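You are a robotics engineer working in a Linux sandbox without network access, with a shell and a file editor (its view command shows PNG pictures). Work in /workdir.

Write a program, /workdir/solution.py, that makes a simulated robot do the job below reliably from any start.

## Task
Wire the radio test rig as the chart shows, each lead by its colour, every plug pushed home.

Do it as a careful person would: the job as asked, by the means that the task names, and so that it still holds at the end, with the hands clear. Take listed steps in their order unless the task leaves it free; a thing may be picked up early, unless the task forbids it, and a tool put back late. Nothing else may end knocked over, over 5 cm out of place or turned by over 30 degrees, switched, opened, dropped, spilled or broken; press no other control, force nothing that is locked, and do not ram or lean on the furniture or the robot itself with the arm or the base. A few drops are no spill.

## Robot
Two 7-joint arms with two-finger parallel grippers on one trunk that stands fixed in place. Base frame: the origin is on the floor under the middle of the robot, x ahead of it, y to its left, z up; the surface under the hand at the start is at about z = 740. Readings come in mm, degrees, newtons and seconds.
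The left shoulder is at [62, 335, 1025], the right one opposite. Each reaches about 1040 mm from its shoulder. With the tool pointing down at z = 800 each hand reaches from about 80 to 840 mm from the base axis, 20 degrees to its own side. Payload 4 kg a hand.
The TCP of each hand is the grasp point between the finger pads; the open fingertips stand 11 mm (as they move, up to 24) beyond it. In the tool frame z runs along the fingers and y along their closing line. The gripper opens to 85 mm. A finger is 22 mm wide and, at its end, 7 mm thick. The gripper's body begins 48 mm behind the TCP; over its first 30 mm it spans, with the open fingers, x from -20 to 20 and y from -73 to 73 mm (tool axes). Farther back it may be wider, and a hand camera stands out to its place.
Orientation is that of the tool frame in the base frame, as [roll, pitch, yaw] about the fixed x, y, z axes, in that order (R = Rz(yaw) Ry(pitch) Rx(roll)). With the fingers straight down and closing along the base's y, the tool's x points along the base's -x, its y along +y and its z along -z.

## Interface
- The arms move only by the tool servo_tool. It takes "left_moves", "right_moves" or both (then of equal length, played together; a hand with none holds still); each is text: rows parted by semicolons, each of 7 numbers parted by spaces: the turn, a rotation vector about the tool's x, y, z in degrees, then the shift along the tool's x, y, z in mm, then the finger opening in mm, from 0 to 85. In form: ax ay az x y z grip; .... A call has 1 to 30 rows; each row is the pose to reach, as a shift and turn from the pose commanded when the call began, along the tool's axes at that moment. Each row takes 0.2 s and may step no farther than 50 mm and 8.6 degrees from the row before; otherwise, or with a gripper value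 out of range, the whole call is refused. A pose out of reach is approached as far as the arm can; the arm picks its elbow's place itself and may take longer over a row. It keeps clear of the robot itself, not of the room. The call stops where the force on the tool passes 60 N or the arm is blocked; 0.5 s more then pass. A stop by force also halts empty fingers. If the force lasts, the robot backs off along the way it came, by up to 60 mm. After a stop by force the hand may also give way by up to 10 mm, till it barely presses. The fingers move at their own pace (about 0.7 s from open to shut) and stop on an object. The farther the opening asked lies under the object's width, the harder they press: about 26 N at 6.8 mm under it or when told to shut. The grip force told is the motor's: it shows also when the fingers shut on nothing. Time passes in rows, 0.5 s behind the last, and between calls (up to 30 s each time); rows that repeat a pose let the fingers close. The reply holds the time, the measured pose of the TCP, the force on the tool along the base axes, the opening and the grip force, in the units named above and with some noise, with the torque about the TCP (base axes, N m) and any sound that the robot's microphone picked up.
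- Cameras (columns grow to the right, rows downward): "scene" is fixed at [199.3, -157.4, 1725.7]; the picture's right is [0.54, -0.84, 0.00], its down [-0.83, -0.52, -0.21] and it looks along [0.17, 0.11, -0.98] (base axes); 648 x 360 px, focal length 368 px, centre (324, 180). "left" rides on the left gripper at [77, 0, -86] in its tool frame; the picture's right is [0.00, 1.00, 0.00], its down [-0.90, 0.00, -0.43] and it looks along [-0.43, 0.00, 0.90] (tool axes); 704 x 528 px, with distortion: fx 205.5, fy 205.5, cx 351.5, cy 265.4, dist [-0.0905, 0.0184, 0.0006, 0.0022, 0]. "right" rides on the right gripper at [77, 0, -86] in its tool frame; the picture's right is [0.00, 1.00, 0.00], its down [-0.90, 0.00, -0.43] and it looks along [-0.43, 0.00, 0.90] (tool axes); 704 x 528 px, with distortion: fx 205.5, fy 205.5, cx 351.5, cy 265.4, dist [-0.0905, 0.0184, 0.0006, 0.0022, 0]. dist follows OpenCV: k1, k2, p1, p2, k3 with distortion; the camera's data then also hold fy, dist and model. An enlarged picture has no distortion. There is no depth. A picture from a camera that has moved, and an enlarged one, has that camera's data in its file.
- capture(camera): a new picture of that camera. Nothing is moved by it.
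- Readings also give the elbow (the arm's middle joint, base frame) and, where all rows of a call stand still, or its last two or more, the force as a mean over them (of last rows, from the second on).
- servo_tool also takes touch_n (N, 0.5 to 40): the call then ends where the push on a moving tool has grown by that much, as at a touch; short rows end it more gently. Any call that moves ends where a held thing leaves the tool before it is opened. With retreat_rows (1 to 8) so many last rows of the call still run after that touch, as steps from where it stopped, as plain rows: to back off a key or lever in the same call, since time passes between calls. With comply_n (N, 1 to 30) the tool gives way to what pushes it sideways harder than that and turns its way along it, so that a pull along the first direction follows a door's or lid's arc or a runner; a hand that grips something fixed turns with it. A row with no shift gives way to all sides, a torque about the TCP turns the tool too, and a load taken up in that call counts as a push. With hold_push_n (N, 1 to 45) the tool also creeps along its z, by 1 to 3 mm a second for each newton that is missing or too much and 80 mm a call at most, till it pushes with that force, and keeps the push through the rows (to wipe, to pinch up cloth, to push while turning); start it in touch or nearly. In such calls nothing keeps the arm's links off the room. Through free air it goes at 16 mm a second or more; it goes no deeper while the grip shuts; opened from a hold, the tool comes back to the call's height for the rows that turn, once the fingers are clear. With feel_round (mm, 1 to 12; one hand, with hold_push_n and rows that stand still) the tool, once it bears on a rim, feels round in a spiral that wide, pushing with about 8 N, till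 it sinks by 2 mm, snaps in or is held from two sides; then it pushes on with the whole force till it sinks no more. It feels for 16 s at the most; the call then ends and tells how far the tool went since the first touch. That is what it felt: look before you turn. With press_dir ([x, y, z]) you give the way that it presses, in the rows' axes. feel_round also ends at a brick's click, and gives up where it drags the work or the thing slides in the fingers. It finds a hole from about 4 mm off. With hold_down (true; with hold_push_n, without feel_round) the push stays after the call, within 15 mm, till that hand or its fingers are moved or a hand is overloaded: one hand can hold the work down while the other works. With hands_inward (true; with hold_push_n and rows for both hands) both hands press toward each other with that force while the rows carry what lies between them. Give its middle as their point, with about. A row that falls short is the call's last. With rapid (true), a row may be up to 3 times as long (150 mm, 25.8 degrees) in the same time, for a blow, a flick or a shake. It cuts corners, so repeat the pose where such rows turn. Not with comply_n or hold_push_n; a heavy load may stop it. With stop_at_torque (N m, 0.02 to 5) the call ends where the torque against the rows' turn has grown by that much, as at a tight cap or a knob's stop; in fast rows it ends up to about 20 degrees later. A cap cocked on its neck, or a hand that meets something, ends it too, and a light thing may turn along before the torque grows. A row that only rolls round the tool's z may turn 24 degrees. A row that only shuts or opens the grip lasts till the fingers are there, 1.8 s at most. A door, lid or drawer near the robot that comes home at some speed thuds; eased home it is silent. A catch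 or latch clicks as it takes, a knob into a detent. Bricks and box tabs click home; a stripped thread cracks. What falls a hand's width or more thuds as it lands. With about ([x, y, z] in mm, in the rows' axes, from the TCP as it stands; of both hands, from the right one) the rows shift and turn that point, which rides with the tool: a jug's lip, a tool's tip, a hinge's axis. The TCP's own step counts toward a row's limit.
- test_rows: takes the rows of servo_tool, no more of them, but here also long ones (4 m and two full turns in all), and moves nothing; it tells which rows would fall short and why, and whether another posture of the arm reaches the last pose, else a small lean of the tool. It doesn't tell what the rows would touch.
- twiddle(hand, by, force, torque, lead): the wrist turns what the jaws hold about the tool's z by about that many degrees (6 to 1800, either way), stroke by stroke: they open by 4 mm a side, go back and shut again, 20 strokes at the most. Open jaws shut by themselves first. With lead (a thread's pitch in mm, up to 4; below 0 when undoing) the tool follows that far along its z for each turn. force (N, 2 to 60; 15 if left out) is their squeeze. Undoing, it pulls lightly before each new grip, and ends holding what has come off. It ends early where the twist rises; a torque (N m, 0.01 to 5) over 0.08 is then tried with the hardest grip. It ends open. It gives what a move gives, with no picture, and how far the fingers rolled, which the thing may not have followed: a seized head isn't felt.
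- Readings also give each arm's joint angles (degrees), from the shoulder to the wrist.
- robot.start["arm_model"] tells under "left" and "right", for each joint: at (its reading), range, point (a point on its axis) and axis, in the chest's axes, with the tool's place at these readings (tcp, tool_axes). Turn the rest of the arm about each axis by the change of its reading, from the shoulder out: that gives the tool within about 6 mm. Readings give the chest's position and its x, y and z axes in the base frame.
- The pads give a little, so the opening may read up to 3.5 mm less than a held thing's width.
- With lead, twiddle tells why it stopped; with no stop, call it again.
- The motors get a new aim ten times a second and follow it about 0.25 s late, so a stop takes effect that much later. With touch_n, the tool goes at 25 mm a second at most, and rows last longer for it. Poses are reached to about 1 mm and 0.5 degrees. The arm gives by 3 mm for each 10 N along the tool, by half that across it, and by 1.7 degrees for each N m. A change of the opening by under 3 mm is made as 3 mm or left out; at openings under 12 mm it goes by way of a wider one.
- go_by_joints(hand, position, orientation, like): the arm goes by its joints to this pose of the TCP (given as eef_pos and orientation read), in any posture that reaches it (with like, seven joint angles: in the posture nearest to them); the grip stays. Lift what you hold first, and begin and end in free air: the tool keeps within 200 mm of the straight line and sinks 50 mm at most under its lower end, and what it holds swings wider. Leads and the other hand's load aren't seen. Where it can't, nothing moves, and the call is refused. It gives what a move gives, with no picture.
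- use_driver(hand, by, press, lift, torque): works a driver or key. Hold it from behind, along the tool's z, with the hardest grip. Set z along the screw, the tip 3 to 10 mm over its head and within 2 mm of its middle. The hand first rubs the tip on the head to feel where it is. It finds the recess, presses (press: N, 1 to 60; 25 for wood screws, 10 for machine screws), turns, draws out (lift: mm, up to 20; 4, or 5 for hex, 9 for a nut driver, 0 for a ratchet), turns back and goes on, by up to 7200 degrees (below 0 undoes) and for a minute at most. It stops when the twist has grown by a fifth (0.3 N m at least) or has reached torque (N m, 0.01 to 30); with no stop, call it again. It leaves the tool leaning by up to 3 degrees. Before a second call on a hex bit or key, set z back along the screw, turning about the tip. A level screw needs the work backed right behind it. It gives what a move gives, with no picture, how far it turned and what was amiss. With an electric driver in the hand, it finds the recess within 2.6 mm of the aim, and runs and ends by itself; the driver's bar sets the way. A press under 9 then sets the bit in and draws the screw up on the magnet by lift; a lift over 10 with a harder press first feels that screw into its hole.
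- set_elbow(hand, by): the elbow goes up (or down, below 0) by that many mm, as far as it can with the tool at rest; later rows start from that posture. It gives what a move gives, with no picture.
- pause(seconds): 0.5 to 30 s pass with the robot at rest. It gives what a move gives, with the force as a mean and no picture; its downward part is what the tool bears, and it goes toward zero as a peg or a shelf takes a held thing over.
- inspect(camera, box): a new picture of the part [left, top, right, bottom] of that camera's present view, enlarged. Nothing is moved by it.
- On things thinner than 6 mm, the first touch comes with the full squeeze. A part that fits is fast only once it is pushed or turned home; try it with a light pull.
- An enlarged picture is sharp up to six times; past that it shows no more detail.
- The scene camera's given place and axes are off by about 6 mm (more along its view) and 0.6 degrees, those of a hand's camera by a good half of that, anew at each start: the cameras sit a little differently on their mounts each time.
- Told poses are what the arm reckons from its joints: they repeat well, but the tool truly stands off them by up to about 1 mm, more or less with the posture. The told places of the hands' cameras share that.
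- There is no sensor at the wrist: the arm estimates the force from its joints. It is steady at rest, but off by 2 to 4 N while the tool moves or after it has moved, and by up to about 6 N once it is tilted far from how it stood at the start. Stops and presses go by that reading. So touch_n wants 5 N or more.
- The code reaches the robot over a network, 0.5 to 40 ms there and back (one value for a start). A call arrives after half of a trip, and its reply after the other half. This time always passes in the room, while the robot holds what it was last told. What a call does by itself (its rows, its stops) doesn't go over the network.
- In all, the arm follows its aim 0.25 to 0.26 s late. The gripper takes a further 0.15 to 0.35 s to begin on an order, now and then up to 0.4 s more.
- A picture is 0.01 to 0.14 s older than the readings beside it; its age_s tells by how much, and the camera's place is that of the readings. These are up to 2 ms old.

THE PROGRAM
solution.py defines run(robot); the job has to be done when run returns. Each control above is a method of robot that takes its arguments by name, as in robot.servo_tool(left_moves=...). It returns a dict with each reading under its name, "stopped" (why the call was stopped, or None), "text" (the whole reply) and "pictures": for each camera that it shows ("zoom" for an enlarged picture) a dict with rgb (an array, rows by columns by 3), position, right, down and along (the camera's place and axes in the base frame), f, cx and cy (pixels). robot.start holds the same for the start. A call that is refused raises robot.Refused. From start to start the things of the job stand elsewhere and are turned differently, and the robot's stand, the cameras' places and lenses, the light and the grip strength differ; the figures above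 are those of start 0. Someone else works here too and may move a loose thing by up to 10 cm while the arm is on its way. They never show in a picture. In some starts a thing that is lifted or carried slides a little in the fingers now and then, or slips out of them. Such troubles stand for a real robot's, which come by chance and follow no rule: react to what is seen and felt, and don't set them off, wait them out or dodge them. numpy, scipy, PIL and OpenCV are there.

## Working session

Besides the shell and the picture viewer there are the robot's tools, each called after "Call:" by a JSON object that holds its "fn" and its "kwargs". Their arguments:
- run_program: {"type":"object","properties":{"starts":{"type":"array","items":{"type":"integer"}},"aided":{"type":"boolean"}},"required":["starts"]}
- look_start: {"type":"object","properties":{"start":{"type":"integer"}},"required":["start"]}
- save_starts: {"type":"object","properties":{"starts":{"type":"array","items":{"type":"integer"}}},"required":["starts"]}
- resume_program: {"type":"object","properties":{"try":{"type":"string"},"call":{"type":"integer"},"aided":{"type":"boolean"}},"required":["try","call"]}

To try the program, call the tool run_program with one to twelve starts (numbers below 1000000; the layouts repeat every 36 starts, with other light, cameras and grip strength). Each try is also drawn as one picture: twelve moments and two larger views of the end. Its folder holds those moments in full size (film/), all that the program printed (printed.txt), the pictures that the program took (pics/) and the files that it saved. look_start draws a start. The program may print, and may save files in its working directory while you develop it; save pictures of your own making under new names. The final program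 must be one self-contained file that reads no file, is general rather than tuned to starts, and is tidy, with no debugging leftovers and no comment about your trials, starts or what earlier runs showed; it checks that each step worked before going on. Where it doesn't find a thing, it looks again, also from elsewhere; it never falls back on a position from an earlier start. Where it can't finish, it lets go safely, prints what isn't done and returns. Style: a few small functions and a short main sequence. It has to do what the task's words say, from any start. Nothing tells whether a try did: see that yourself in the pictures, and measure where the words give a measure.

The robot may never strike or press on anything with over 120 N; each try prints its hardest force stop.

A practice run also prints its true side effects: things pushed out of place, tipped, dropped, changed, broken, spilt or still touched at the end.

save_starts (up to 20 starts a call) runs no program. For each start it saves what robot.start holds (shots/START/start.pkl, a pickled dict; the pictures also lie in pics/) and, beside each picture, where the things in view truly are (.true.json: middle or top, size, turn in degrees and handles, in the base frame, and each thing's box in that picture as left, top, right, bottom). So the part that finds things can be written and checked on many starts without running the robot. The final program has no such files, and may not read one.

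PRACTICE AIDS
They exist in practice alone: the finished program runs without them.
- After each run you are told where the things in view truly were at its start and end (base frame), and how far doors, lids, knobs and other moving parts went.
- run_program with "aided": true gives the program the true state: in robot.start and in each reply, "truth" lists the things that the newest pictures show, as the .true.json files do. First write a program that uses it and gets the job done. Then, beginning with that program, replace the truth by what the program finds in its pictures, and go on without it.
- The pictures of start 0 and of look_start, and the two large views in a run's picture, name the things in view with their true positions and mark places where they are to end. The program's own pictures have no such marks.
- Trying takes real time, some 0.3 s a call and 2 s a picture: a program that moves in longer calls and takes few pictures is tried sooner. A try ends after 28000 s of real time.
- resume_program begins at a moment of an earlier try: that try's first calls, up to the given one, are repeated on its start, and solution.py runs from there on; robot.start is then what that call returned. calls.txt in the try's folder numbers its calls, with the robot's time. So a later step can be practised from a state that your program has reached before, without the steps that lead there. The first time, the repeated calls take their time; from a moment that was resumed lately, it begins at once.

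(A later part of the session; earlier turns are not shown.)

View /workdir/v/sc0.png

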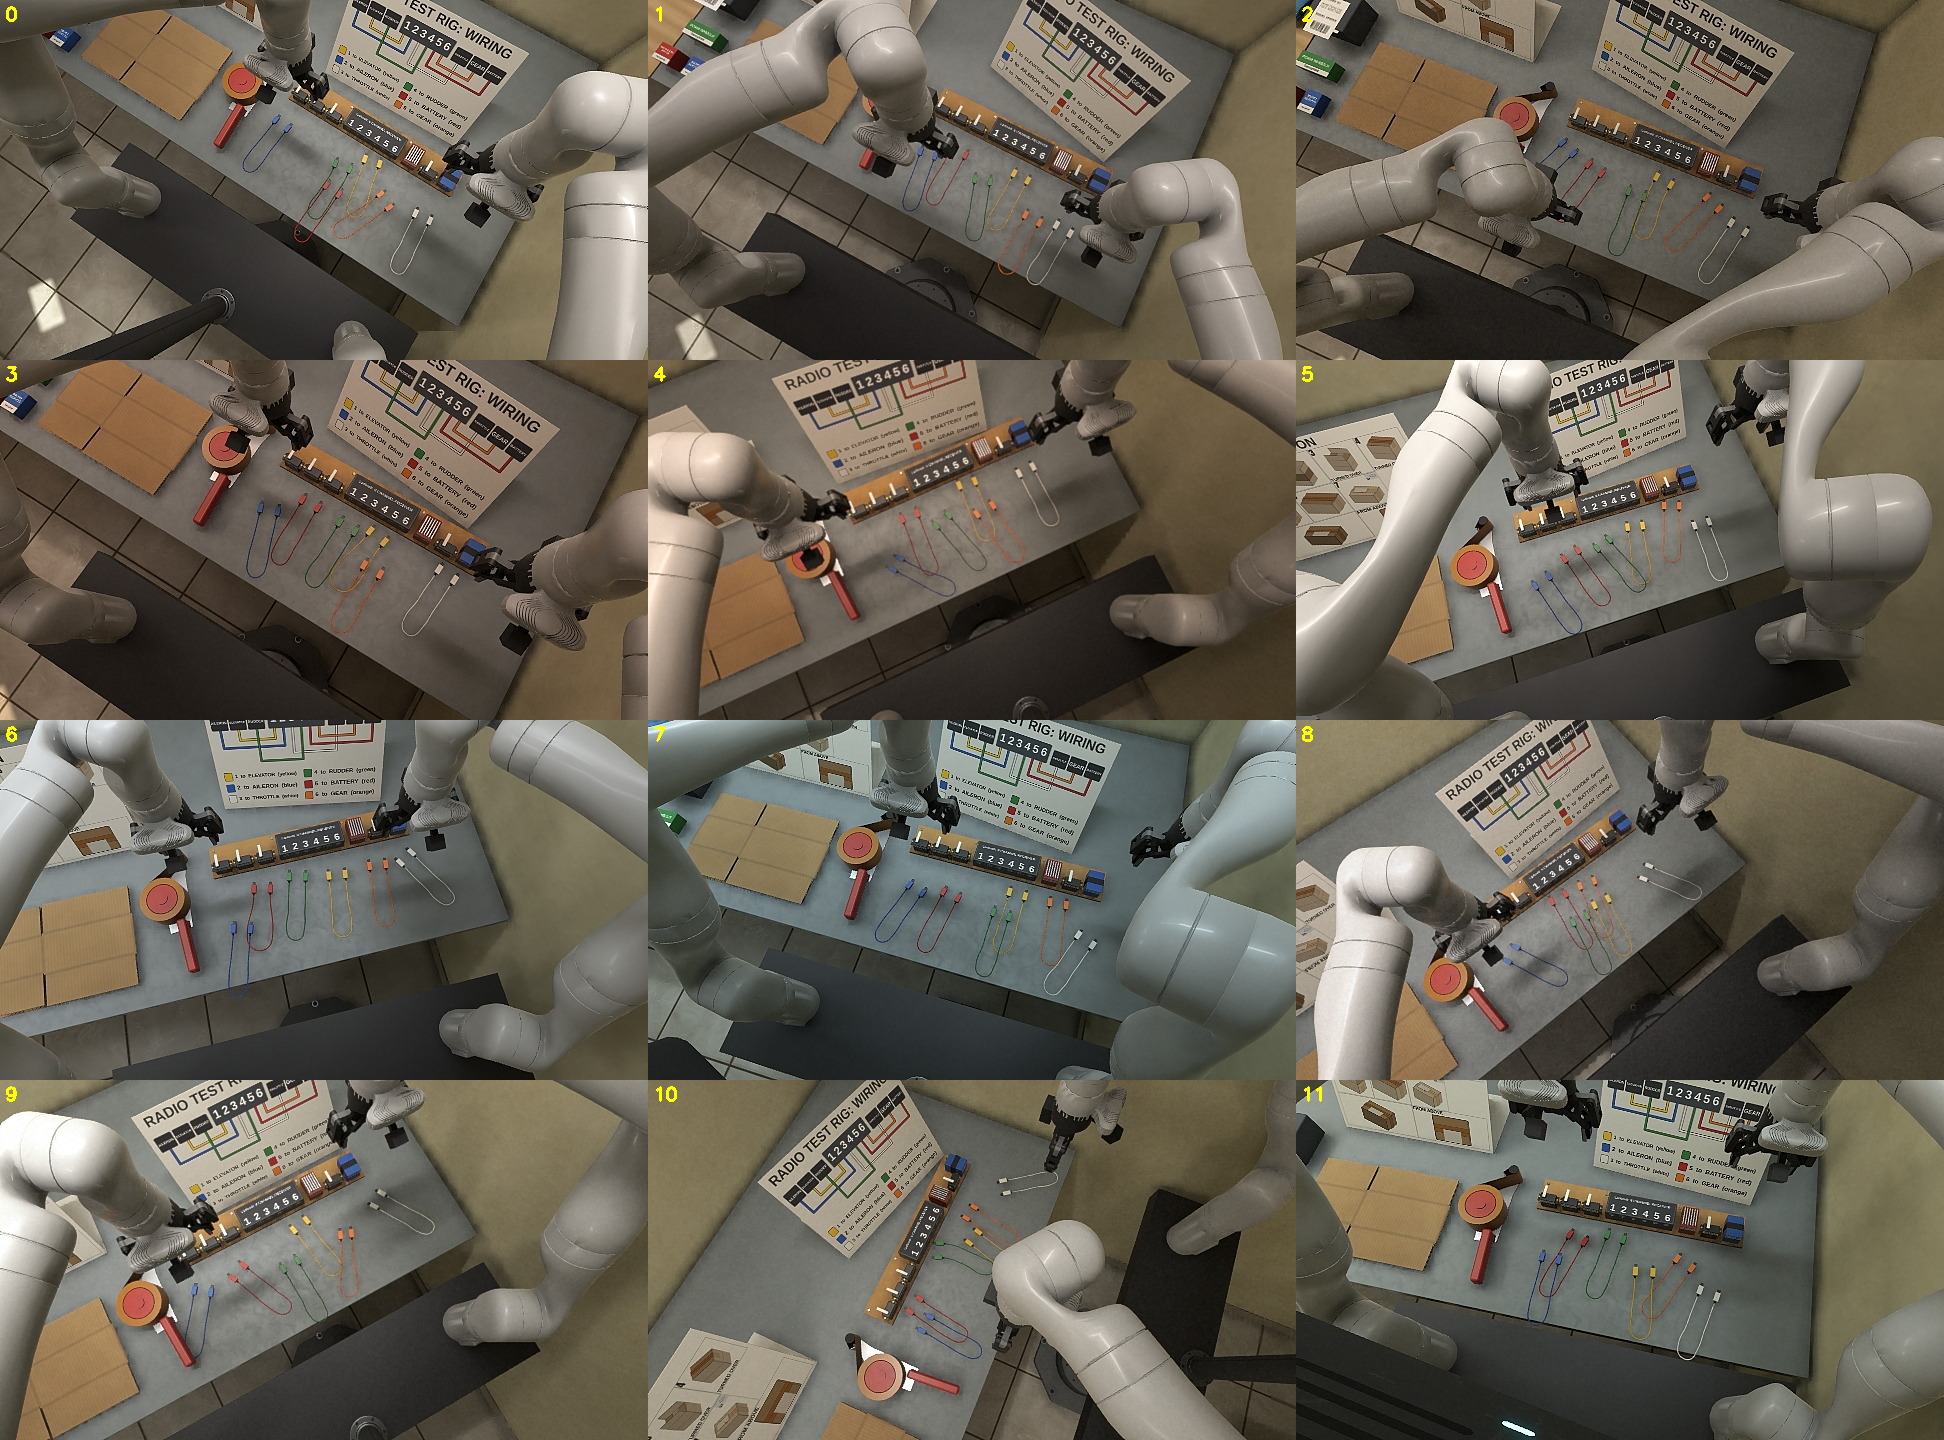

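View /workdir/v/sc1.png

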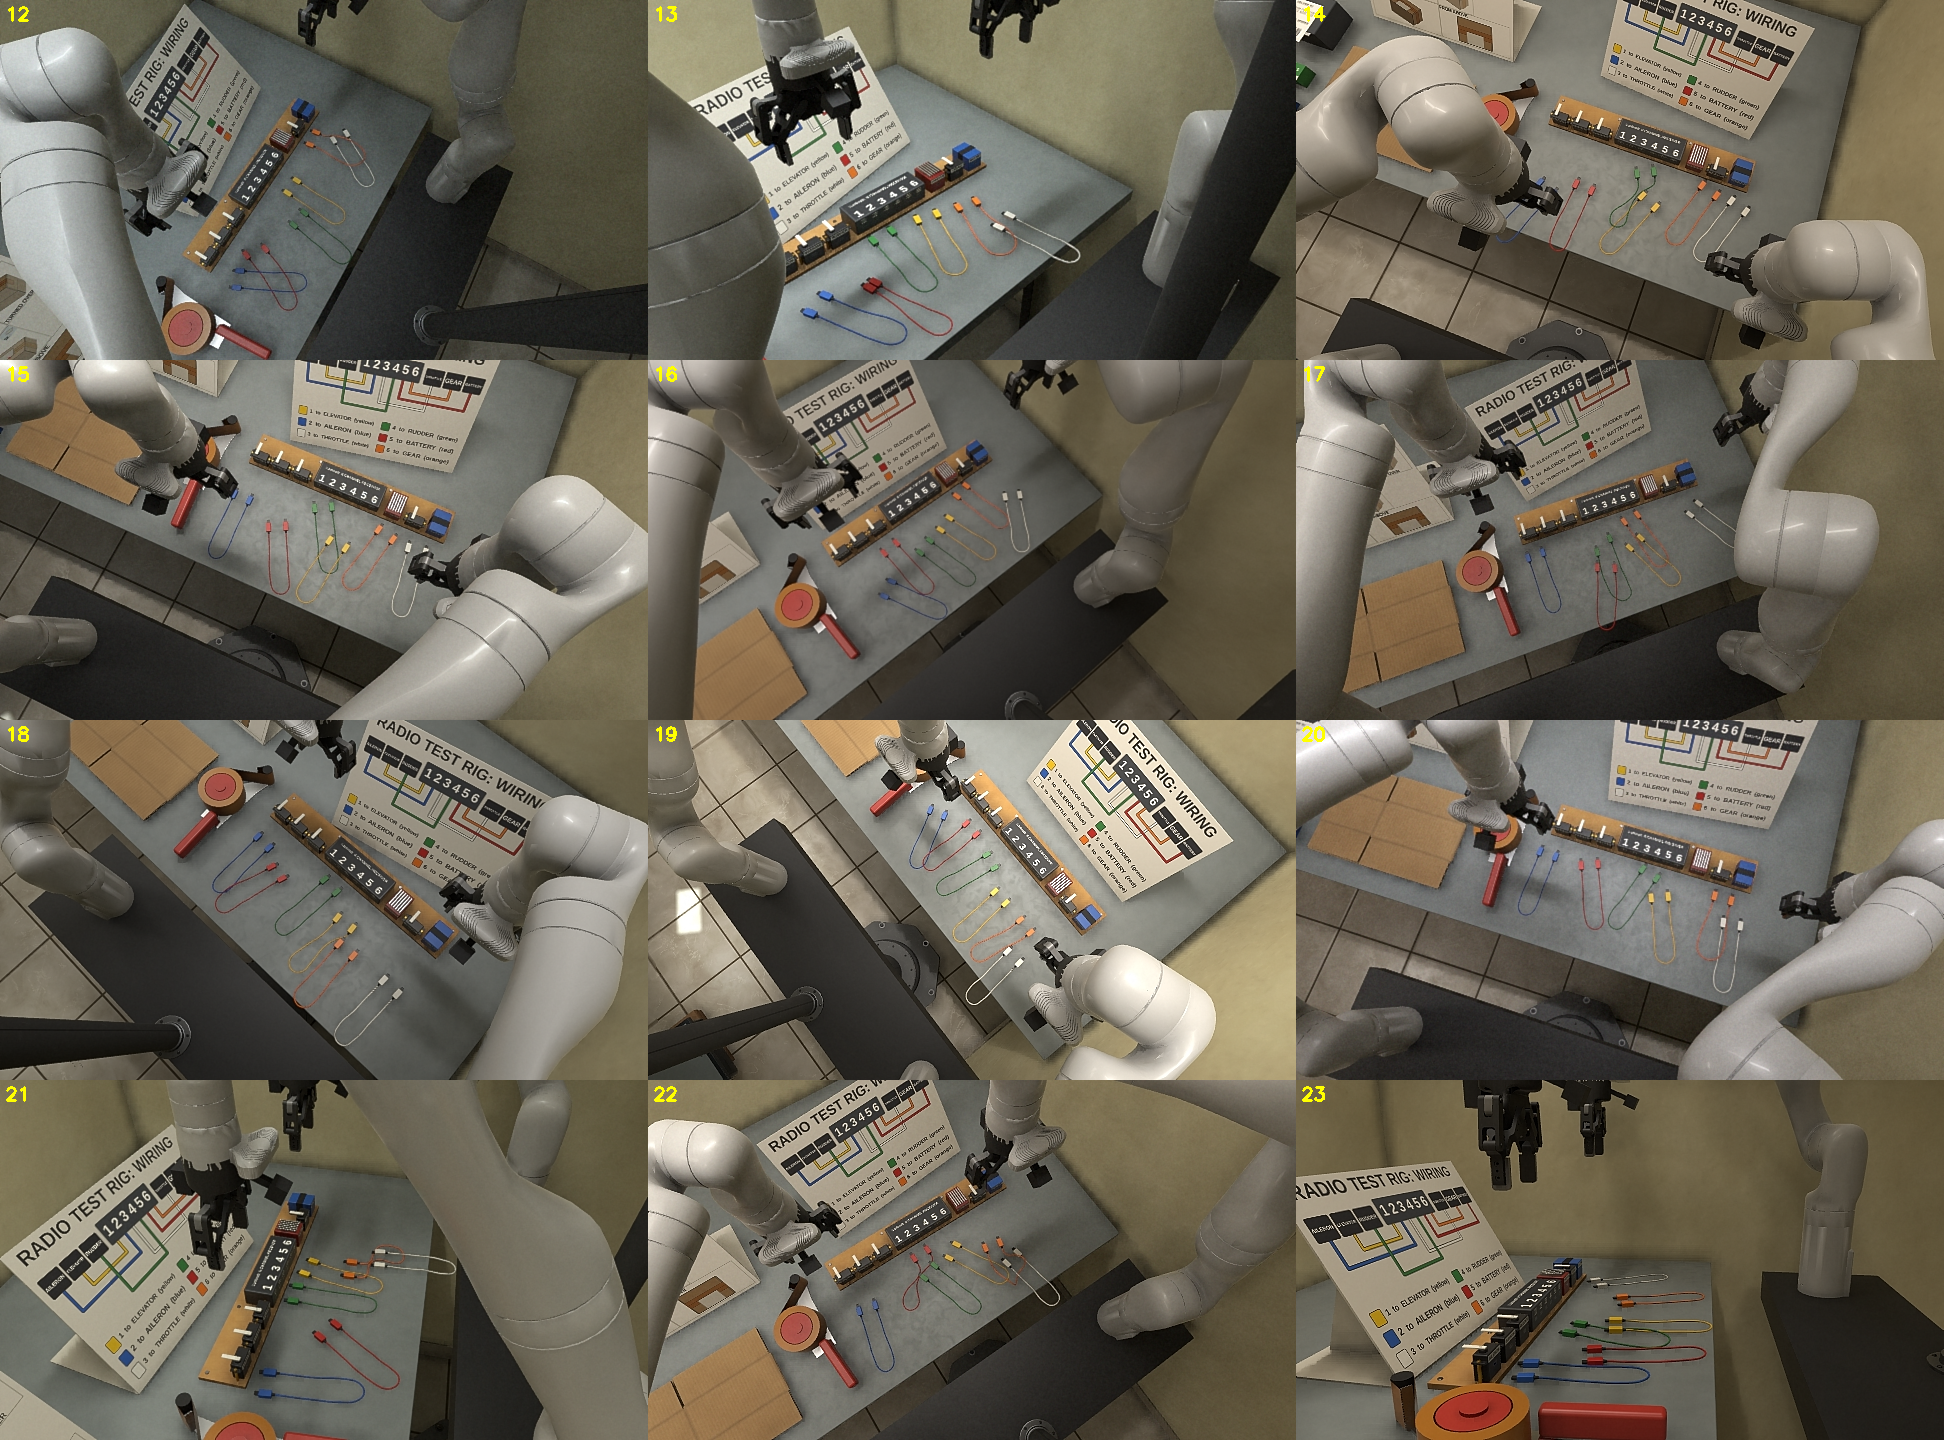

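View /workdir/v/sc2.png

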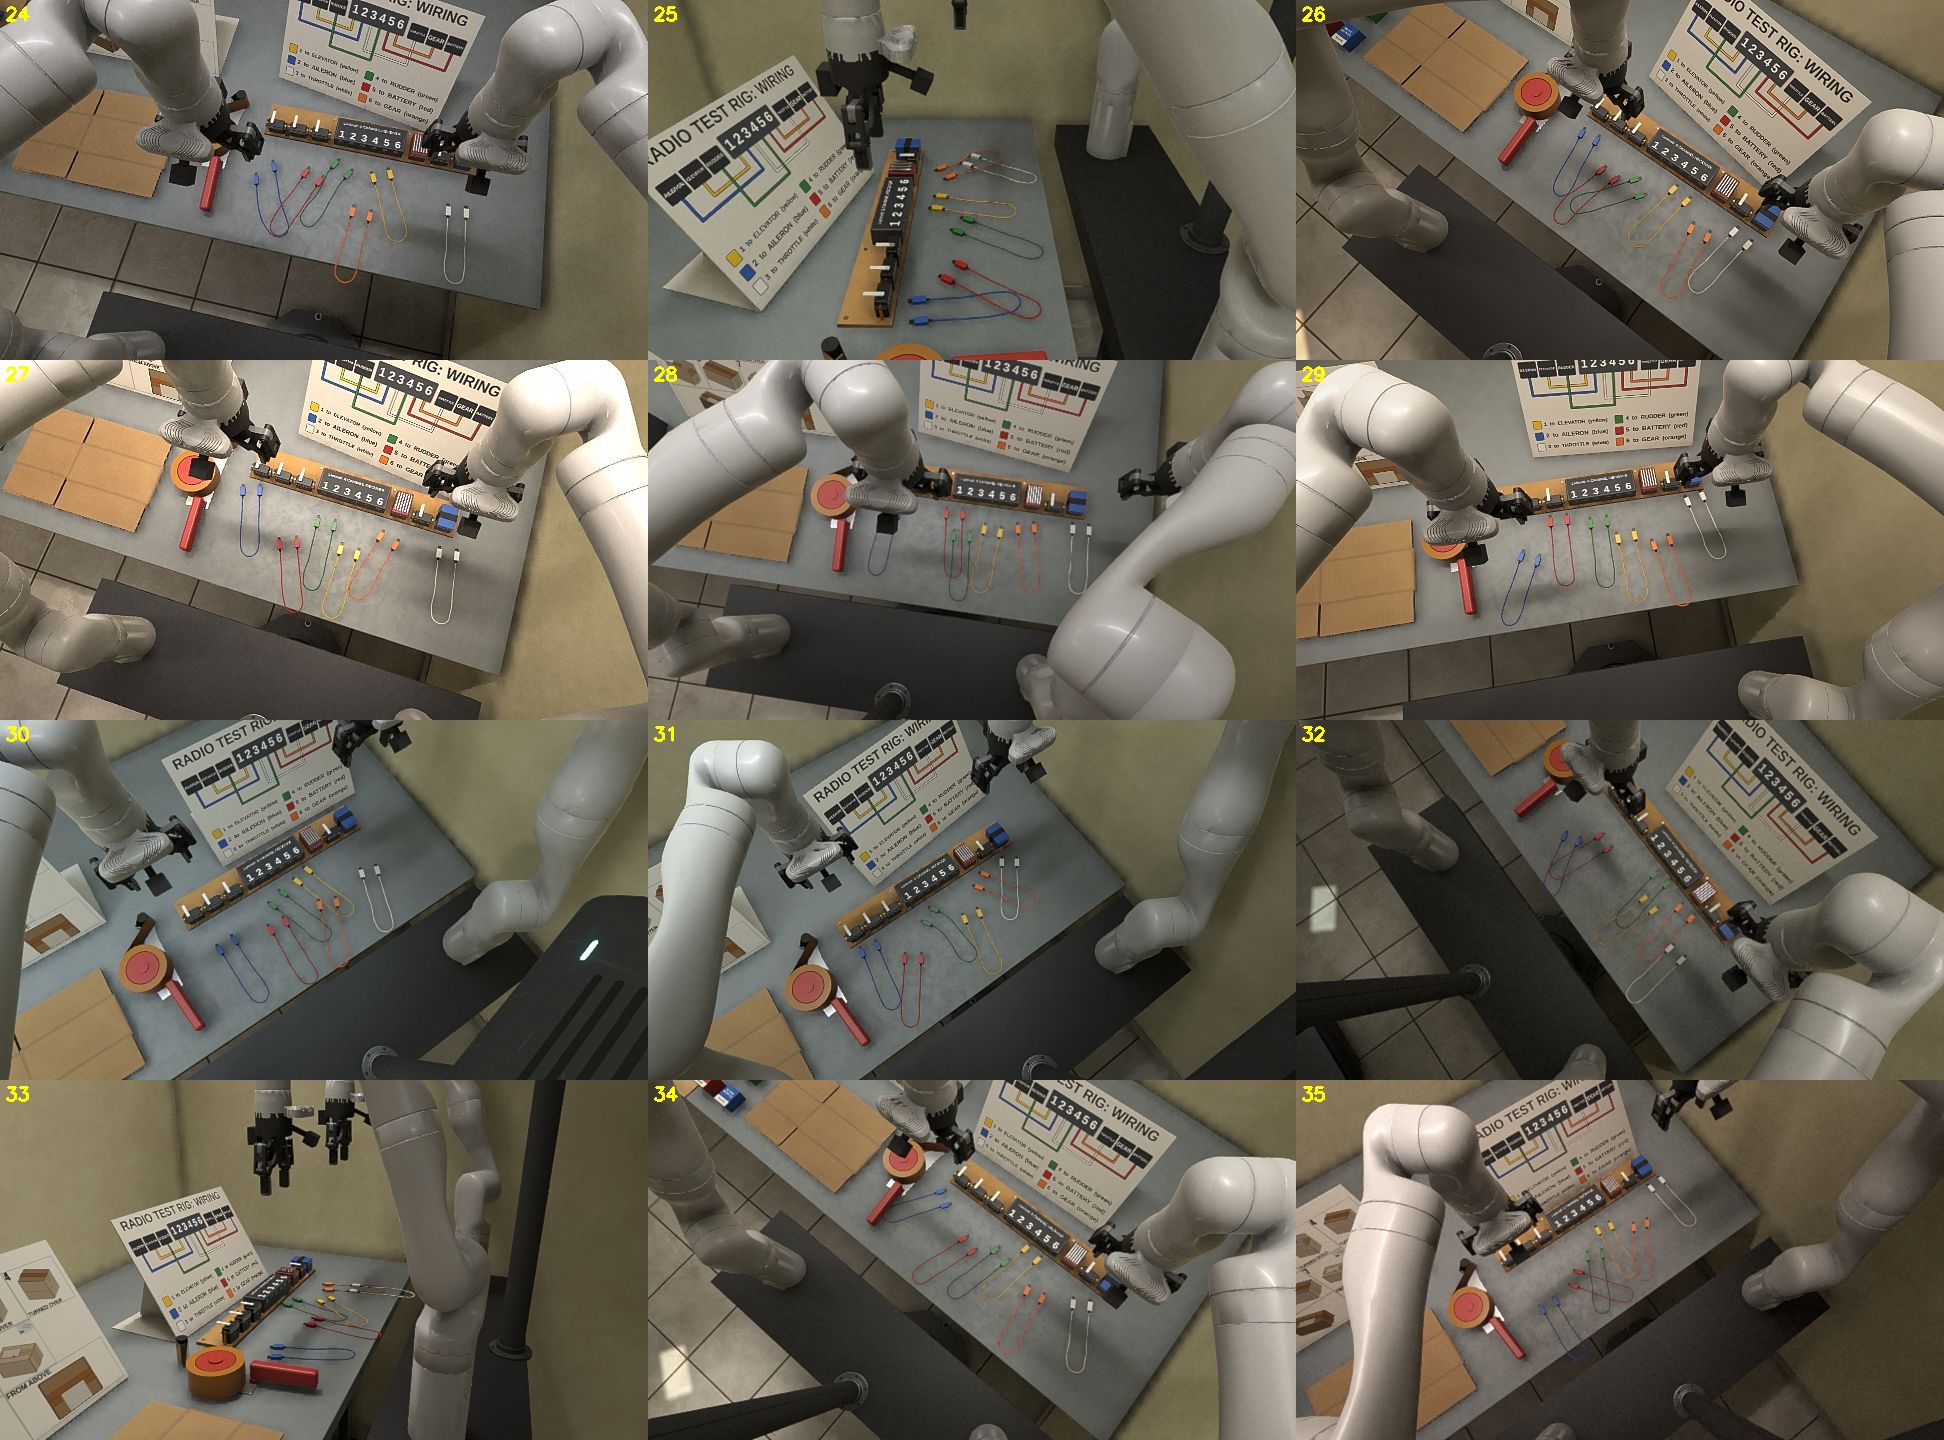

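```bash
cd /workdir; cat > summ.py <<'E'
import json,pickle,numpy as np
names=set()
for s in range(36):
    T={}
    for c in ['scene','left','right']:
        for t in json.load(open(f'shots/{s}/pics/000_{c}.true.json'))['things']:
            names.add(t['name'])
            T[(t['name'],tuple(t['centre']))]=t
    d=pickle.load(open(f'shots/{s}/start.pkl','rb'))
    print(s,'L',d['left_eef_pos'],d['left_orientation'],'R',d['right_eef_pos'],'chest',d['chest position'],'f',d['pictures']['left']['f'],d['pictures']['right']['f'])
    print('   ',' | '.join(f"{k[0][:2]} {int(k[1][0])},{int(k[1][1])},{int(k[1][2])} y{int(t['yaw'])} t{t['tilt']}" for k,t in sorted(T.items()) if 'plug' in k[0]))
print(names)
E
python3 summ.py
```

```text
0 L [453.9, 75.0, 1027.5] [-179.9, 0.0, -179.9] R [445.4, -311.5, 1099.4] chest [0.1, 0.1, 1024.8] f 205.5 205.5
    bl 438,114,744 y-94 t90 | bl 440,156,744 y-94 t90 | gr 425,-51,744 y-80 t90 | gr 432,-93,744 y-80 t90 | re 358,-106,744 y-93 t90 | re 360,-64,744 y-93 t90 | wh 424,-304,744 y-85 t90 | wh 428,-346,744 y-85 t90 | ye 479,-112,744 y-77 t90 | ye 489,-153,744 y-77 t90
1 L [447.8, 101.6, 1101.2] [-179.9, 0.0, -180.0] R [485.3, -245.6, 1013.7] chest [-0.1, -0.0, 1024.8] f 205.5 205.5
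    bl 503,183,744 y-81 t90 | bl 510,142,744 y-81 t90 | gr 503,15,744 y-71 t90 | gr 517,-24,744 y-71 t90 | re 551,68,744 y-91 t90 | re 552,110,744 y-91 t90 | wh 490,-276,744 y-95 t90 | wh 494,-234,744 y-95 t90 | ye 566,-115,744 y-91 t90 | ye 567,-73,744 y-91 t90
2 L [375.9, 12.0, 1015.6] [-180.0, 0.0, -180.0] R [510.2, -408.0, 1059.8] chest [0.1, -0.0, 1024.9] f 205.5 205.5
    bl 548,63,744 y-113 t90 | bl 565,102,744 y-113 t90 | gr 511,-107,744 y-88 t90 | gr 512,-149,744 y-88 t90 | re 528,-26,744 y-104 t90 | re 538,15,744 y-104 t90 | wh 524,-420,744 y-103 t90 | wh 533,-379,744 y-103 t90 | ye 567,-203,744 y-98 t90 | ye 573,-161,744 y-98 t90
3 L [519.1, 161.0, 1034.1] [180.0, 0.0, -179.9] R [458.2, -291.5, 1095.6] chest [-0.1, -0.2, 1024.8] f 205.5 205.5
    bl 448,194,744 y-70 t90 | bl 462,154,744 y-70 t90 | gr 514,-29,744 y-91 t90 | gr 515,13,744 y-91 t90 | re 517,119,744 y-88 t90 | re 519,77,744 y-88 t90 | wh 532,-280,744 y-95 t90 | wh 536,-238,744 y-95 t90 | ye 527,-100,744 y-98 t90 | ye 533,-59,744 y-98 t90
4 L [500.4, 211.4, 1042.2] [-179.9, 0.1, 180.0] R [473.7, -266.2, 1056.8] chest [-0.1, 0.1, 1024.7] f 205.5 205.5
    bl 412,167,744 y-52 t90 | bl 431,140,745 y-53 t89 | gr 471,19,744 y-74 t90 | gr 482,-21,744 y-74 t90 | re 521,49,744 y-94 t90 | re 523,91,744 y-93 t90 | wh 507,-237,744 y-88 t90 | wh 509,-279,744 y-88 t90 | ye 537,-122,744 y-93 t90 | ye 543,-80,744 y-93 t90
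5 L [452.8, 81.8, 1056.3] [-180.0, 0.2, 180.0] R [454.6, -297.7, 1095.4] chest [-0.2, -0.0, 1024.8] f 205.5 205.5
    bl 384,201,744 y-71 t90 | bl 397,161,744 y-71 t90 | gr 432,19,744 y-67 t90 | gr 446,-20,744 y-68 t90 | re 430,110,744 y-72 t90 | re 443,70,744 y-72 t90 | wh 411,-298,744 y-92 t90 | wh 413,-256,744 y-92 t90 | ye 456,-121,744 y-100 t90 | ye 465,-80,744 y-100 t90
6 L [525.6, 137.5, 1030.0] [180.0, 0.0, 180.0] R [468.2, -274.8, 1018.9] chest [0.0, 0.1, 1024.8] f 205.5 205.5
    bl 412,94,744 y-105 t90 | bl 423,135,744 y-105 t90 | gr 513,-69,744 y-104 t90 | gr 523,-28,744 y-104 t90 | re 503,26,744 y-103 t90 | re 512,66,744 y-103 t90 | wh 491,-313,744 y-61 t90 | wh 512,-349,744 y-61 t90 | ye 496,-169,744 y-98 t90 | ye 501,-127,744 y-98 t90
7 L [445.3, 115.7, 1043.5] [180.0, 0.1, 180.0] R [478.3, -339.8, 1041.4] chest [-0.1, -0.1, 1024.9] f 205.5 205.5
    bl 409,139,744 y-107 t90 | bl 421,179,744 y-107 t90 | gr 408,-93,744 y-92 t90 | gr 409,-51,744 y-92 t90 | re 421,46,744 y-100 t90 | re 428,87,744 y-100 t90 | wh 393,-312,744 y-112 t90 | wh 409,-273,744 y-112 t90 | ye 473,-120,744 y-91 t90 | ye 474,-78,744 y-91 t90
8 L [522.9, 148.8, 1013.4] [-180.0, 0.0, 180.0] R [473.4, -267.3, 1062.7] chest [-0.0, 0.0, 1024.7] f 205.5 205.5
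    bl 527,196,744 y-65 t90 | bl 545,158,744 y-65 t90 | gr 495,-43,744 y-102 t90 | gr 503,-3,745 y-101 t90 | re 582,-34,744 y-98 t90 | re 587,8,744 y-98 t90 | wh 480,-228,744 y-62 t90 | wh 500,-265,744 y-62 t90 | ye 497,-118,744 y-102 t90 | ye 506,-77,744 y-102 t90
9 L [444.5, 120.0, 1072.8] [180.0, 0.0, -179.9] R [479.1, -256.8, 1065.7] chest [-0.1, 0.0, 1024.8] f 205.5 205.5
    bl 426,178,744 y-125 t90 | bl 450,212,744 y-125 t90 | gr 394,-6,744 y-88 t90 | gr 395,-48,744 y-88 t90 | re 432,117,744 y-67 t90 | re 449,79,744 y-67 t90 | wh 428,-289,744 y-58 t90 | wh 450,-325,744 y-58 t90 | ye 471,-76,744 y-80 t90 | ye 478,-117,744 y-81 t90
10 L [446.3, 110.3, 1047.3] [180.0, 0.0, -180.0] R [483.2, -248.6, 1039.5] chest [0.0, -0.1, 1025.0] f 205.5 205.5
    bl 631,152,744 y-96 t90 | bl 635,193,744 y-96 t90 | gr 680,-5,744 y-71 t90 | gr 693,-44,744 y-71 t90 | re 677,119,744 y-102 t90 | re 686,160,744 y-102 t90 | wh 577,-263,744 y-53 t90 | wh 603,-297,744 y-53 t90 | ye 607,-121,744 y-105 t90 | ye 618,-80,744 y-105 t90
11 L [447.7, 102.3, 1098.4] [180.0, 0.0, 180.0] R [480.7, -254.1, 1053.6] chest [0.0, 0.0, 1024.7] f 205.5 205.5
    bl 338,163,744 y-88 t90 | bl 339,121,744 y-88 t90 | gr 424,-22,744 y-97 t90 | gr 429,20,744 y-97 t90 | re 398,70,744 y-106 t90 | re 409,111,744 y-106 t90 | wh 326,-267,744 y-102 t90 | wh 334,-226,744 y-102 t90 | ye 349,-66,744 y-83 t90 | ye 354,-108,745 y-83 t88
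12 L [452.6, 79.9, 1097.8] [180.0, 0.0, 180.0] R [469.3, -393.0, 1038.5] chest [0.0, 0.0, 1024.8] f 205.5 205.5
    bl 387,160,744 y-64 t90 | bl 403,124,745 y-64 t88 | gr 344,-82,744 y-100 t90 | gr 351,-41,744 y-100 t90 | re 379,45,745 y-108 t90 | re 411,81,744 y-110 t90 | wh 361,-340,744 y-121 t90 | wh 383,-304,744 y-121 t90 | ye 407,-148,744 y-93 t90 | ye 410,-106,744 y-93 t90
13 L [447.6, 103.3, 1030.7] [-180.0, 0.0, 180.0] R [397.2, -232.0, 1100.2] chest [0.1, 0.0, 1024.5] f 205.5 205.5
    bl 426,192,744 y-66 t90 | bl 439,154,744 y-68 t90 | gr 489,-23,744 y-94 t90 | gr 492,18,744 y-94 t90 | re 402,90,744 y-76 t90 | re 405,76,744 y-75 t90 | wh 352,-182,744 y-79 t90 | wh 360,-224,744 y-79 t90 | ye 466,-121,744 y-108 t90 | ye 479,-81,744 y-108 t90
14 L [450.7, 90.4, 1102.3] [-180.0, 0.0, -179.9] R [462.9, -285.3, 1033.0] chest [-0.0, 0.1, 1024.7] f 205.5 205.5
    bl 548,130,744 y-110 t90 | bl 562,169,744 y-110 t90 | gr 666,-43,744 y-63 t90 | gr 685,-80,744 y-63 t90 | re 587,44,744 y-94 t90 | re 590,86,744 y-94 t90 | wh 665,-322,744 y-109 t90 | wh 679,-283,744 y-109 t90 | ye 601,-116,744 y-112 t90 | ye 616,-77,744 y-112 t90
15 L [445.6, 114.6, 1041.5] [-179.9, 0.1, -180.0] R [432.6, -329.1, 1091.3] chest [0.1, 0.2, 1024.8] f 205.5 205.5
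    bl 523,116,744 y-89 t90 | bl 523,158,744 y-89 t90 | gr 568,-38,744 y-61 t90 | gr 589,-75,744 y-59 t90 | re 479,45,744 y-63 t90 | re 499,8,744 y-63 t90 | wh 569,-287,744 y-83 t90 | wh 574,-328,744 y-83 t90 | ye 507,-150,745 y-99 t89 | ye 509,-107,745 y-101 t88
16 L [455.3, 64.7, 1106.9] [180.0, 0.0, -180.0] R [467.2, -417.6, 1022.2] chest [0.2, -0.1, 1024.9] f 205.5 205.5
    bl 373,110,744 y-61 t90 | bl 393,73,744 y-61 t90 | gr 413,-31,744 y-75 t90 | gr 424,-72,744 y-75 t90 | re 470,45,744 y-85 t90 | re 474,3,744 y-85 t90 | wh 378,-353,744 y-119 t90 | wh 398,-316,744 y-119 t90 | ye 430,-112,744 y-71 t90 | ye 444,-152,744 y-71 t90
17 L [539.6, 65.8, 1104.0] [180.0, 0.0, -179.9] R [495.8, -432.8, 1048.5] chest [0.0, -0.1, 1024.9] f 205.5 205.5
    bl 473,107,744 y-89 t90 | bl 474,65,744 y-89 t90 | gr 425,-76,744 y-96 t90 | gr 450,-121,744 y-88 t90 | re 366,-107,744 y-104 t90 | re 384,-63,744 y-106 t90 | wh 438,-354,744 y-58 t90 | wh 460,-390,744 y-58 t90 | ye 406,-162,744 y-63 t90 | ye 422,-200,744 y-64 t90
18 L [532.3, 105.8, 1010.8] [-180.0, 0.0, -179.9] R [454.0, -297.5, 1043.1] chest [0.1, 0.1, 1024.8] f 205.5 205.5
    bl 400,153,744 y-91 t90 | bl 402,194,744 y-89 t90 | gr 427,-43,744 y-95 t90 | gr 431,-1,744 y-95 t90 | re 365,74,744 y-107 t90 | re 369,113,744 y-107 t90 | wh 345,-297,744 y-92 t90 | wh 347,-256,744 y-92 t90 | ye 383,-85,744 y-85 t90 | ye 387,-127,744 y-85 t90
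19 L [521.0, 154.6, 1008.4] [180.0, 0.0, -180.0] R [457.8, -293.1, 1077.8] chest [-0.0, 0.1, 1024.8] f 205.5 205.5
    bl 515,210,744 y-60 t90 | bl 535,173,744 y-61 t90 | gr 550,-29,744 y-99 t90 | gr 556,13,744 y-99 t90 | re 567,117,744 y-84 t90 | re 569,75,744 y-85 t90 | wh 436,-220,744 y-84 t90 | wh 440,-262,744 y-84 t90 | ye 509,-78,744 y-85 t90 | ye 512,-120,744 y-85 t90
20 L [523.6, 144.3, 1021.7] [180.0, 0.0, -180.0] R [509.5, -416.5, 1007.1] chest [0.0, 0.0, 1024.8] f 205.5 205.5
    bl 559,130,744 y-93 t90 | bl 561,172,744 y-93 t90 | gr 580,-131,744 y-107 t90 | gr 593,-91,744 y-107 t90 | re 556,62,744 y-67 t90 | re 572,23,744 y-67 t90 | wh 522,-315,744 y-84 t90 | wh 527,-356,744 y-84 t90 | ye 528,-129,744 y-68 t90 | ye 544,-168,744 y-68 t90
21 L [523.0, 147.1, 1014.9] [-180.0, 0.0, 180.0] R [508.5, -190.7, 1005.8] chest [0.0, 0.0, 1024.9] f 205.5 205.5
    bl 477,215,744 y-83 t90 | bl 482,174,744 y-83 t90 | gr 489,4,744 y-88 t90 | gr 490,-38,744 y-88 t90 | re 392,41,744 y-123 t90 | re 415,77,744 y-123 t90 | wh 337,-136,744 y-84 t90 | wh 341,-177,745 y-84 t88 | ye 477,-118,744 y-103 t90 | ye 486,-77,744 y-103 t90
22 L [517.1, 167.7, 1024.6] [180.0, 0.0, -179.9] R [416.8, -194.2, 1093.6] chest [-0.0, 0.1, 1024.7] f 205.5 205.5
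    bl 430,155,744 y-103 t90 | bl 439,196,744 y-103 t90 | gr 421,17,744 y-72 t90 | gr 434,-23,744 y-72 t90 | re 481,-32,744 y-89 t90 | re 481,10,744 y-89 t90 | wh 334,-184,745 y-80 t88 | wh 342,-225,744 y-80 t90 | ye 430,-65,744 y-61 t90 | ye 450,-102,744 y-61 t90
23 L [536.2, 92.2, 1004.7] [-179.9, 0.0, -179.8] R [540.2, -385.0, 1020.8] chest [0.0, -0.0, 1024.8] f 205.5 205.5
    bl 531,122,744 y-80 t90 | bl 538,80,744 y-80 t90 | gr 505,-75,744 y-101 t90 | gr 513,-33,744 y-101 t90 | re 450,62,744 y-76 t90 | re 460,21,744 y-76 t90 | wh 512,-289,744 y-58 t90 | wh 535,-324,744 y-58 t90 | ye 442,-57,744 y-80 t90 | ye 449,-98,744 y-80 t90
24 L [422.6, 181.3, 1097.1] [180.0, 0.1, 180.0] R [505.6, -199.5, 1052.4] chest [0.1, -0.0, 1024.7] f 205.5 205.5
    bl 490,199,744 y-73 t90 | bl 532,166,744 y-65 t90 | gr 550,-18,744 y-118 t90 | gr 570,20,744 y-118 t90 | re 519,47,744 y-111 t90 | re 532,85,744 y-110 t90 | wh 511,-263,744 y-85 t90 | wh 515,-305,744 y-85 t90 | ye 554,-76,744 y-65 t90 | ye 572,-114,744 y-65 t90
25 L [535.3, 92.2, 998.3] [180.0, 0.0, -180.0] R [412.6, -202.8, 1101.5] chest [0.1, -0.1, 1025.0] f 205.5 205.5
    bl 469,202,744 y-83 t90 | bl 477,160,744 y-82 t90 | gr 399,-49,744 y-117 t90 | gr 418,-12,744 y-117 t90 | re 410,76,744 y-123 t90 | re 432,111,745 y-122 t89 | wh 386,-289,744 y-117 t90 | wh 406,-252,744 y-117 t90 | ye 459,-125,744 y-99 t90 | ye 465,-83,744 y-99 t90
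26 L [450.2, 94.1, 1045.2] [180.0, 0.0, 180.0] R [465.6, -280.4, 1026.6] chest [0.2, 0.1, 1024.8] f 205.5 205.5
    bl 465,192,744 y-79 t90 | bl 471,151,744 y-80 t90 | gr 419,-21,744 y-127 t90 | gr 445,13,744 y-126 t90 | re 415,53,745 y-106 t88 | re 416,94,744 y-103 t90 | wh 472,-285,744 y-99 t90 | wh 479,-243,744 y-99 t90 | ye 473,-115,744 y-98 t90 | ye 480,-74,744 y-98 t90
27 L [439.3, 135.9, 1102.7] [180.0, 0.0, -180.0] R [487.8, -239.4, 1045.1] chest [-0.0, -0.0, 1024.9] f 205.5 205.5
    bl 472,216,744 y-73 t90 | bl 485,176,744 y-73 t90 | gr 451,14,744 y-85 t90 | gr 454,-28,744 y-85 t90 | re 370,85,744 y-67 t90 | re 387,46,744 y-67 t90 | wh 466,-288,744 y-82 t90 | wh 472,-329,744 y-82 t90 | ye 403,-102,744 y-90 t90 | ye 403,-60,744 y-89 t90
28 L [375.5, -24.1, 1099.8] [-180.0, 0.0, 180.0] R [438.4, -447.9, 1045.1] chest [-0.1, 0.0, 1024.9] f 205.5 205.5
    bl 405,70,744 y-95 t90 | bl 408,112,744 y-95 t90 | gr 371,-81,744 y-85 t90 | gr 374,-123,744 y-84 t90 | re 426,-54,744 y-83 t90 | re 431,-95,744 y-83 t90 | wh 433,-384,744 y-87 t90 | wh 436,-426,744 y-87 t90 | ye 396,-199,744 y-94 t90 | ye 400,-158,744 y-94 t90
29 L [437.9, 139.6, 1069.7] [-180.0, -0.1, -179.9] R [482.2, -250.8, 1011.9] chest [-0.1, -0.0, 1024.6] f 205.5 205.5
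    bl 441,128,744 y-115 t90 | bl 459,167,744 y-115 t90 | gr 515,-53,744 y-91 t90 | gr 516,-11,744 y-91 t90 | re 535,45,744 y-91 t90 | re 536,87,744 y-91 t90 | wh 535,-262,744 y-79 t90 | wh 544,-303,744 y-79 t90 | ye 466,-73,744 y-87 t90 | ye 469,-115,744 y-87 t90
30 L [431.3, 158.0, 1093.2] [-180.0, -0.1, 180.0] R [461.8, -286.2, 1062.4] chest [-0.1, 0.1, 1024.7] f 205.5 205.5
    bl 378,171,744 y-88 t90 | bl 379,129,744 y-88 t90 | gr 404,6,744 y-71 t90 | gr 417,-34,744 y-71 t90 | re 350,0,744 y-92 t90 | re 351,42,744 y-92 t90 | wh 337,-274,744 y-110 t90 | wh 351,-235,744 y-110 t90 | ye 424,-81,744 y-73 t90 | ye 437,-121,744 y-73 t90
31 L [526.4, 134.2, 1011.5] [180.0, 0.0, -180.0] R [477.2, -260.1, 1059.1] chest [-0.1, -0.1, 1024.9] f 205.5 205.5
    bl 429,151,744 y-99 t90 | bl 435,192,744 y-99 t90 | gr 405,17,744 y-61 t90 | gr 425,-20,744 y-61 t90 | re 334,77,744 y-126 t90 | re 359,111,744 y-126 t90 | wh 407,-286,744 y-126 t90 | wh 431,-252,744 y-126 t90 | ye 348,-114,744 y-103 t90 | ye 357,-73,744 y-103 t90
32 L [452.5, 81.9, 1045.8] [180.0, 0.1, 180.0] R [459.0, -290.9, 1095.7] chest [-0.2, -0.0, 1024.8] f 205.5 205.5
    bl 352,175,744 y-62 t90 | bl 373,141,745 y-63 t89 | gr 482,-53,744 y-80 t90 | gr 492,-92,744 y-79 t90 | re 424,76,744 y-93 t90 | re 428,118,744 y-94 t90 | wh 395,-229,744 y-83 t90 | wh 401,-271,744 y-83 t90 | ye 420,-88,744 y-90 t90 | ye 422,-128,744 y-91 t90
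33 L [450.9, 89.5, 1080.0] [180.0, 0.0, -180.0] R [408.6, -211.5, 1102.4] chest [0.1, 0.0, 1024.8] f 205.5 205.5
    bl 408,207,744 y-72 t90 | bl 422,167,744 y-72 t90 | gr 477,-81,744 y-107 t90 | gr 490,-42,744 y-106 t90 | re 388,6,744 y-95 t90 | re 394,42,744 y-93 t90 | wh 355,-187,744 y-80 t90 | wh 360,-229,745 y-80 t90 | ye 396,-119,744 y-126 t90 | ye 415,-90,745 y-126 t88
34 L [447.5, 105.8, 1085.3] [-180.0, 0.0, -180.0] R [464.9, -281.4, 1077.8] chest [-0.0, -0.0, 1024.9] f 205.5 205.5
    bl 452,126,744 y-123 t90 | bl 475,161,744 y-123 t90 | gr 429,-94,744 y-103 t90 | gr 439,-53,744 y-103 t90 | re 397,-10,744 y-108 t90 | re 410,30,744 y-108 t90 | wh 453,-288,744 y-59 t90 | wh 474,-324,744 y-59 t90 | ye 486,-154,744 y-98 t90 | ye 491,-112,744 y-98 t90
35 L [443.7, 119.6, 1077.9] [-179.9, -0.1, -179.9] R [456.7, -294.3, 1098.3] chest [-0.2, -0.0, 1024.8] f 205.5 205.5
    bl 364,143,744 y-92 t90 | bl 365,185,744 y-92 t90 | gr 399,-39,744 y-116 t90 | gr 418,-2,744 y-116 t90 | re 370,80,745 y-54 t88 | re 396,46,745 y-54 t89 | wh 484,-271,744 y-85 t90 | wh 487,-313,744 y-85 t90 | ye 455,-107,744 y-98 t90 | ye 465,-68,744 y-96 t90
{'yellow lead', 'blue lead', 'green plug', 'green lead', 'blue plug', 'red lead', 'white plug', 'red plug', 'yellow plug', 'white lead', 'orange lead'}
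```

```bash
cd /workdir; cat > base.py <<'E'
import pickle, time
import numpy as np, cv2
from scipy.spatial.transform import Rotation as Rot

def down(yaw=0.0, pitch=0.0):
    return (Rot.from_euler('z', yaw, degrees=True)*Rot.from_euler('y', pitch, degrees=True)).as_matrix() @ np.diag([-1.,1,-1])

class Arm:
    def __init__(s, robot, side):
        s.robot, s.side = robot, side
        s.take(robot.start); s.p, s.R = s.mp.copy(), s.mR.copy(); s.grip = 85
    def take(s, r):
        s.r = r
        s.mp = np.array(r[s.side+'_eef_pos'], float)
        s.mR = Rot.from_euler('xyz', r[s.side+'_orientation'], degrees=True).as_matrix()
    def go(s, p=None, R=None, grip=None, step=40, hold=0, **kw):
        p = s.p if p is None else np.array(p, float); R = s.R if R is None else R
        g = s.grip if grip is None else grip
        d = s.R.T @ (p - s.p); w = Rot.from_matrix(s.R.T @ R).as_rotvec(degrees=True)
        n = int(max(1, np.ceil(np.linalg.norm(d)/step), np.ceil(np.linalg.norm(w)/8)))
        rows = [np.r_[w*k/n, d*k/n, g] for k in list(range(1, n+1))+[n]*hold]
        r = s.robot.servo_tool(**{s.side+'_moves': ';'.join(' '.join(f'{v:.3f}' for v in x) for x in rows)}, **kw)
        s.take(r); s.p, s.R, s.grip = p.copy(), R.copy(), g
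        if r['stopped']: s.p, s.R = s.mp.copy(), s.mR.copy()
        return r
E
cat base.py > solution.py; cat >> solution.py <<'E'

def run(robot):
    R = Arm(robot,'right'); L = Arm(robot,'left')
    L.go([400,300,1050])
    t=time.time()
    r=R.go([450,-100,900]); print(r['text'], r['pictures'].keys(), time.time()-t)
    t=time.time(); r=robot.capture(camera='right'); print(r['text'], time.time()-t)
    r=R.go([430,-100,830], down(0,-25)); print(r['text'])
    r=robot.capture(camera='right')
    for box in ([230,100,470,280],[120,100,360,280],[350,100,590,280]):
        t=time.time(); r=robot.inspect(camera='right', box=box); print(r['text'], time.time()-t)
        print({k:(v if k!='rgb' else v.shape) for k,v in r['pictures']['zoom'].items()})
    r=robot.inspect(camera='scene', box=[320,0,540,140])
    r=robot.inspect(camera='scene', box=[280,80,480,220])
E
```

```text
(no output)
```

Call:
{"fn": "run_program", "kwargs": {"starts": [0], "aided": true}}

```text
start 0: the program ran to its end; ended at 6 s after 10 calls; force stops 0; side effects: none; picture: runs/003_start0/film.png
truly, at the start (base frame, mm): yellow lead middle [389.0, -154.0, 742.0]; yellow plug middle [479.0, -112.0, 744.0], turned -77.0 degrees; yellow plug middle [489.0, -153.0, 744.0], turned -77.0 degrees; blue lead middle [341.0, 141.0, 742.0]; blue plug middle [440.0, 156.0, 744.0], turned -94.0 degrees; blue plug middle [438.0, 114.0, 744.0], turned -94.0 degrees; white lead middle [328.0, -333.0, 742.0]; white plug middle [424.0, -304.0, 744.0], turned -85.0 degrees; white plug middle [428.0, -346.0, 744.0], turned -85.0 degrees; green lead middle [331.0, -77.0, 742.0]; green plug middle [425.0, -51.0, 744.0], turned -80.0 degrees; green plug middle [432.0, -93.0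, 744.0], turned -80.0 degrees; red lead middle [261.0, -80.0, 742.0]; red plug middle [360.0, -64.0, 744.0], turned -93.0 degrees; red plug middle [358.0, -106.0, 744.0], turned -93.0 degrees; orange lead middle [319.0, -182.0, 743.0]
truly, at the end (base frame, mm): yellow lead middle [389.0, -154.0, 742.0]; yellow plug middle [479.0, -112.0, 744.0], turned -77.0 degrees; yellow plug middle [489.0, -153.0, 744.0], turned -77.0 degrees; blue lead middle [341.0, 141.0, 742.0]; blue plug middle [440.0, 156.0, 744.0], turned -94.0 degrees; blue plug middle [438.0, 114.0, 744.0], turned -94.0 degrees; white lead middle [328.0, -333.0, 742.0]; white plug middle [424.0, -304.0, 744.0], turned -85.0 degrees; white plug middle [428.0, -346.0, 744.0], turned -85.0 degrees; green lead middle [331.0, -77.0, 742.0]; green plug middle [425.0, -51.0, 744.0], turned -80.0 degrees; green plug middle [432.0, -93.0, 744.0], turned -80.0 degrees; red lead middle [261.0, -80.0, 742.0]; red plug middle [360.0, -64.0, 744.0], turned -93.0 degrees; red plug middle [358.0, -106.0, 744.0], turned -93.0 degrees; orange lead middle [319.0, -182.0, 743.0]
50.2]
left_orientation: [-179.9, 0.0, -179.9]
left_wrist_force: [-0.5, -2.0, 0.9]
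left_moment: [0.29, 0.08, -0.11]
left_grip_width: 85.1
left_gripper_force: 0.0
left_joint angles: [-13.1, 6.1, -19.9, 99.8, 2.1, 74.5, 172.7]
left_elbow: [100.1, 345.0, 1443.0]
right_eef_pos: [449.9, -99.5, 899.5]
right_orientation: [-180.0, 0.0, 179.9]
right_wrist_force: [0.9, 1.0, 1.4]
right_moment: [-0.28, 0.24, 0.0]
right_grip_width: 85.1
right_gripper_force: 0.1
right_joint angles: [-1.1, 38.4, -50.8, 96.7, 33.3, 61.2, 119.6]
right_elbow: [318.1, -343.3, 1357.1]
right joints allow a turn about the tool's z of: [360.0, -80.0]
chest position: [0.1, 0.1, 1024.8]
chest axes: [[1.0, 0.0001, 0.0], [-0.0001, 1.0, 0.0], [0.0, 0.0, 1.0]] dict_keys([]) 1.4784355163574219
taken 1.3942019939422607
time_s: 5.9
left_eef_pos: [399.7, 300.2, 1050.1]
left_orientation: [-179.9, 0.0, -179.9]
left_wrist_force: [-0.8, -2.1, 0.5]
left_moment: [0.26, 0.09, -0.12]
left_grip_width: 85.1
left_gripper_force: 0.0
left_joint angles: [-13.1, 6.1, -19.9, 99.8, 2.1, 74.5, 172.7]
left_elbow: [100.1, 345.0, 1443.0]
right_eef_pos: [430.3, -100.5, 829.8]
right_orientation: [-179.9, 25.1, -179.8]
right_wrist_force: [0.0, 0.3, 1.4]
right_moment: [-0.16, 0.08, -0.11]
right_grip_width: 85.1
right_gripper_force: 0.1
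right_joint angles: [35.1, 29.0, -11.3, 126.6, 76.3, 23.3, 64.8]
right_elbow: [229.2, -217.9, 1392.9]
right joints allow a turn about the tool's z of: [360.0, -110.0]
chest position: [0.1, 0.1, 1024.8]
chest axes: [[1.0, 0.0, 0.0], [0.0, 1.0, 0.0], [0.0, 0.0, 1.0]]
2.68 times; it has an f, cx and cy of its own 1.0322659015655518
{'position': array([ 323.3, -100.8,  874.7]), 'right': array([-0.0039,  1.    , -0.0013]), 'down': array([0.6353, 0.0035, 0.7723]), 'along': array([ 0.7723,  0.0023, -0.6353]), 'f': 550.0, 'cx': 359.3, 'cy': 484.4, 'age_s': 0.037, 'rgb': (525, 704, 3)}
2.57 times; it has an f, cx and cy of its own 0.9058957099914551
{'position': array([ 323.2, -100.9,  874.7]), 'right': array([-0.004 ,  1.    , -0.0014]), 'down': array([0.6352, 0.0036, 0.7723]), 'along': array([ 0.7723,  0.0022, -0.6353]), 'f': 529.0, 'cx': 680.1, 'cy': 483.4, 'age_s': 0.034, 'rgb': (525, 704, 3)}
2.61 times; it has an f, cx and cy of its own 0.8491113185882568
{'position': array([ 323.2, -100.9,  874.7]), 'right': array([-0.0039,  1.    , -0.0014]), 'down': array([0.6352, 0.0036, 0.7723]), 'along': array([ 0.7723,  0.0022, -0.6352]), 'f': 535.8, 'cx': 8.0, 'cy': 483.3, 'age_s': 0.031, 'rgb': (525, 704, 3)}
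```

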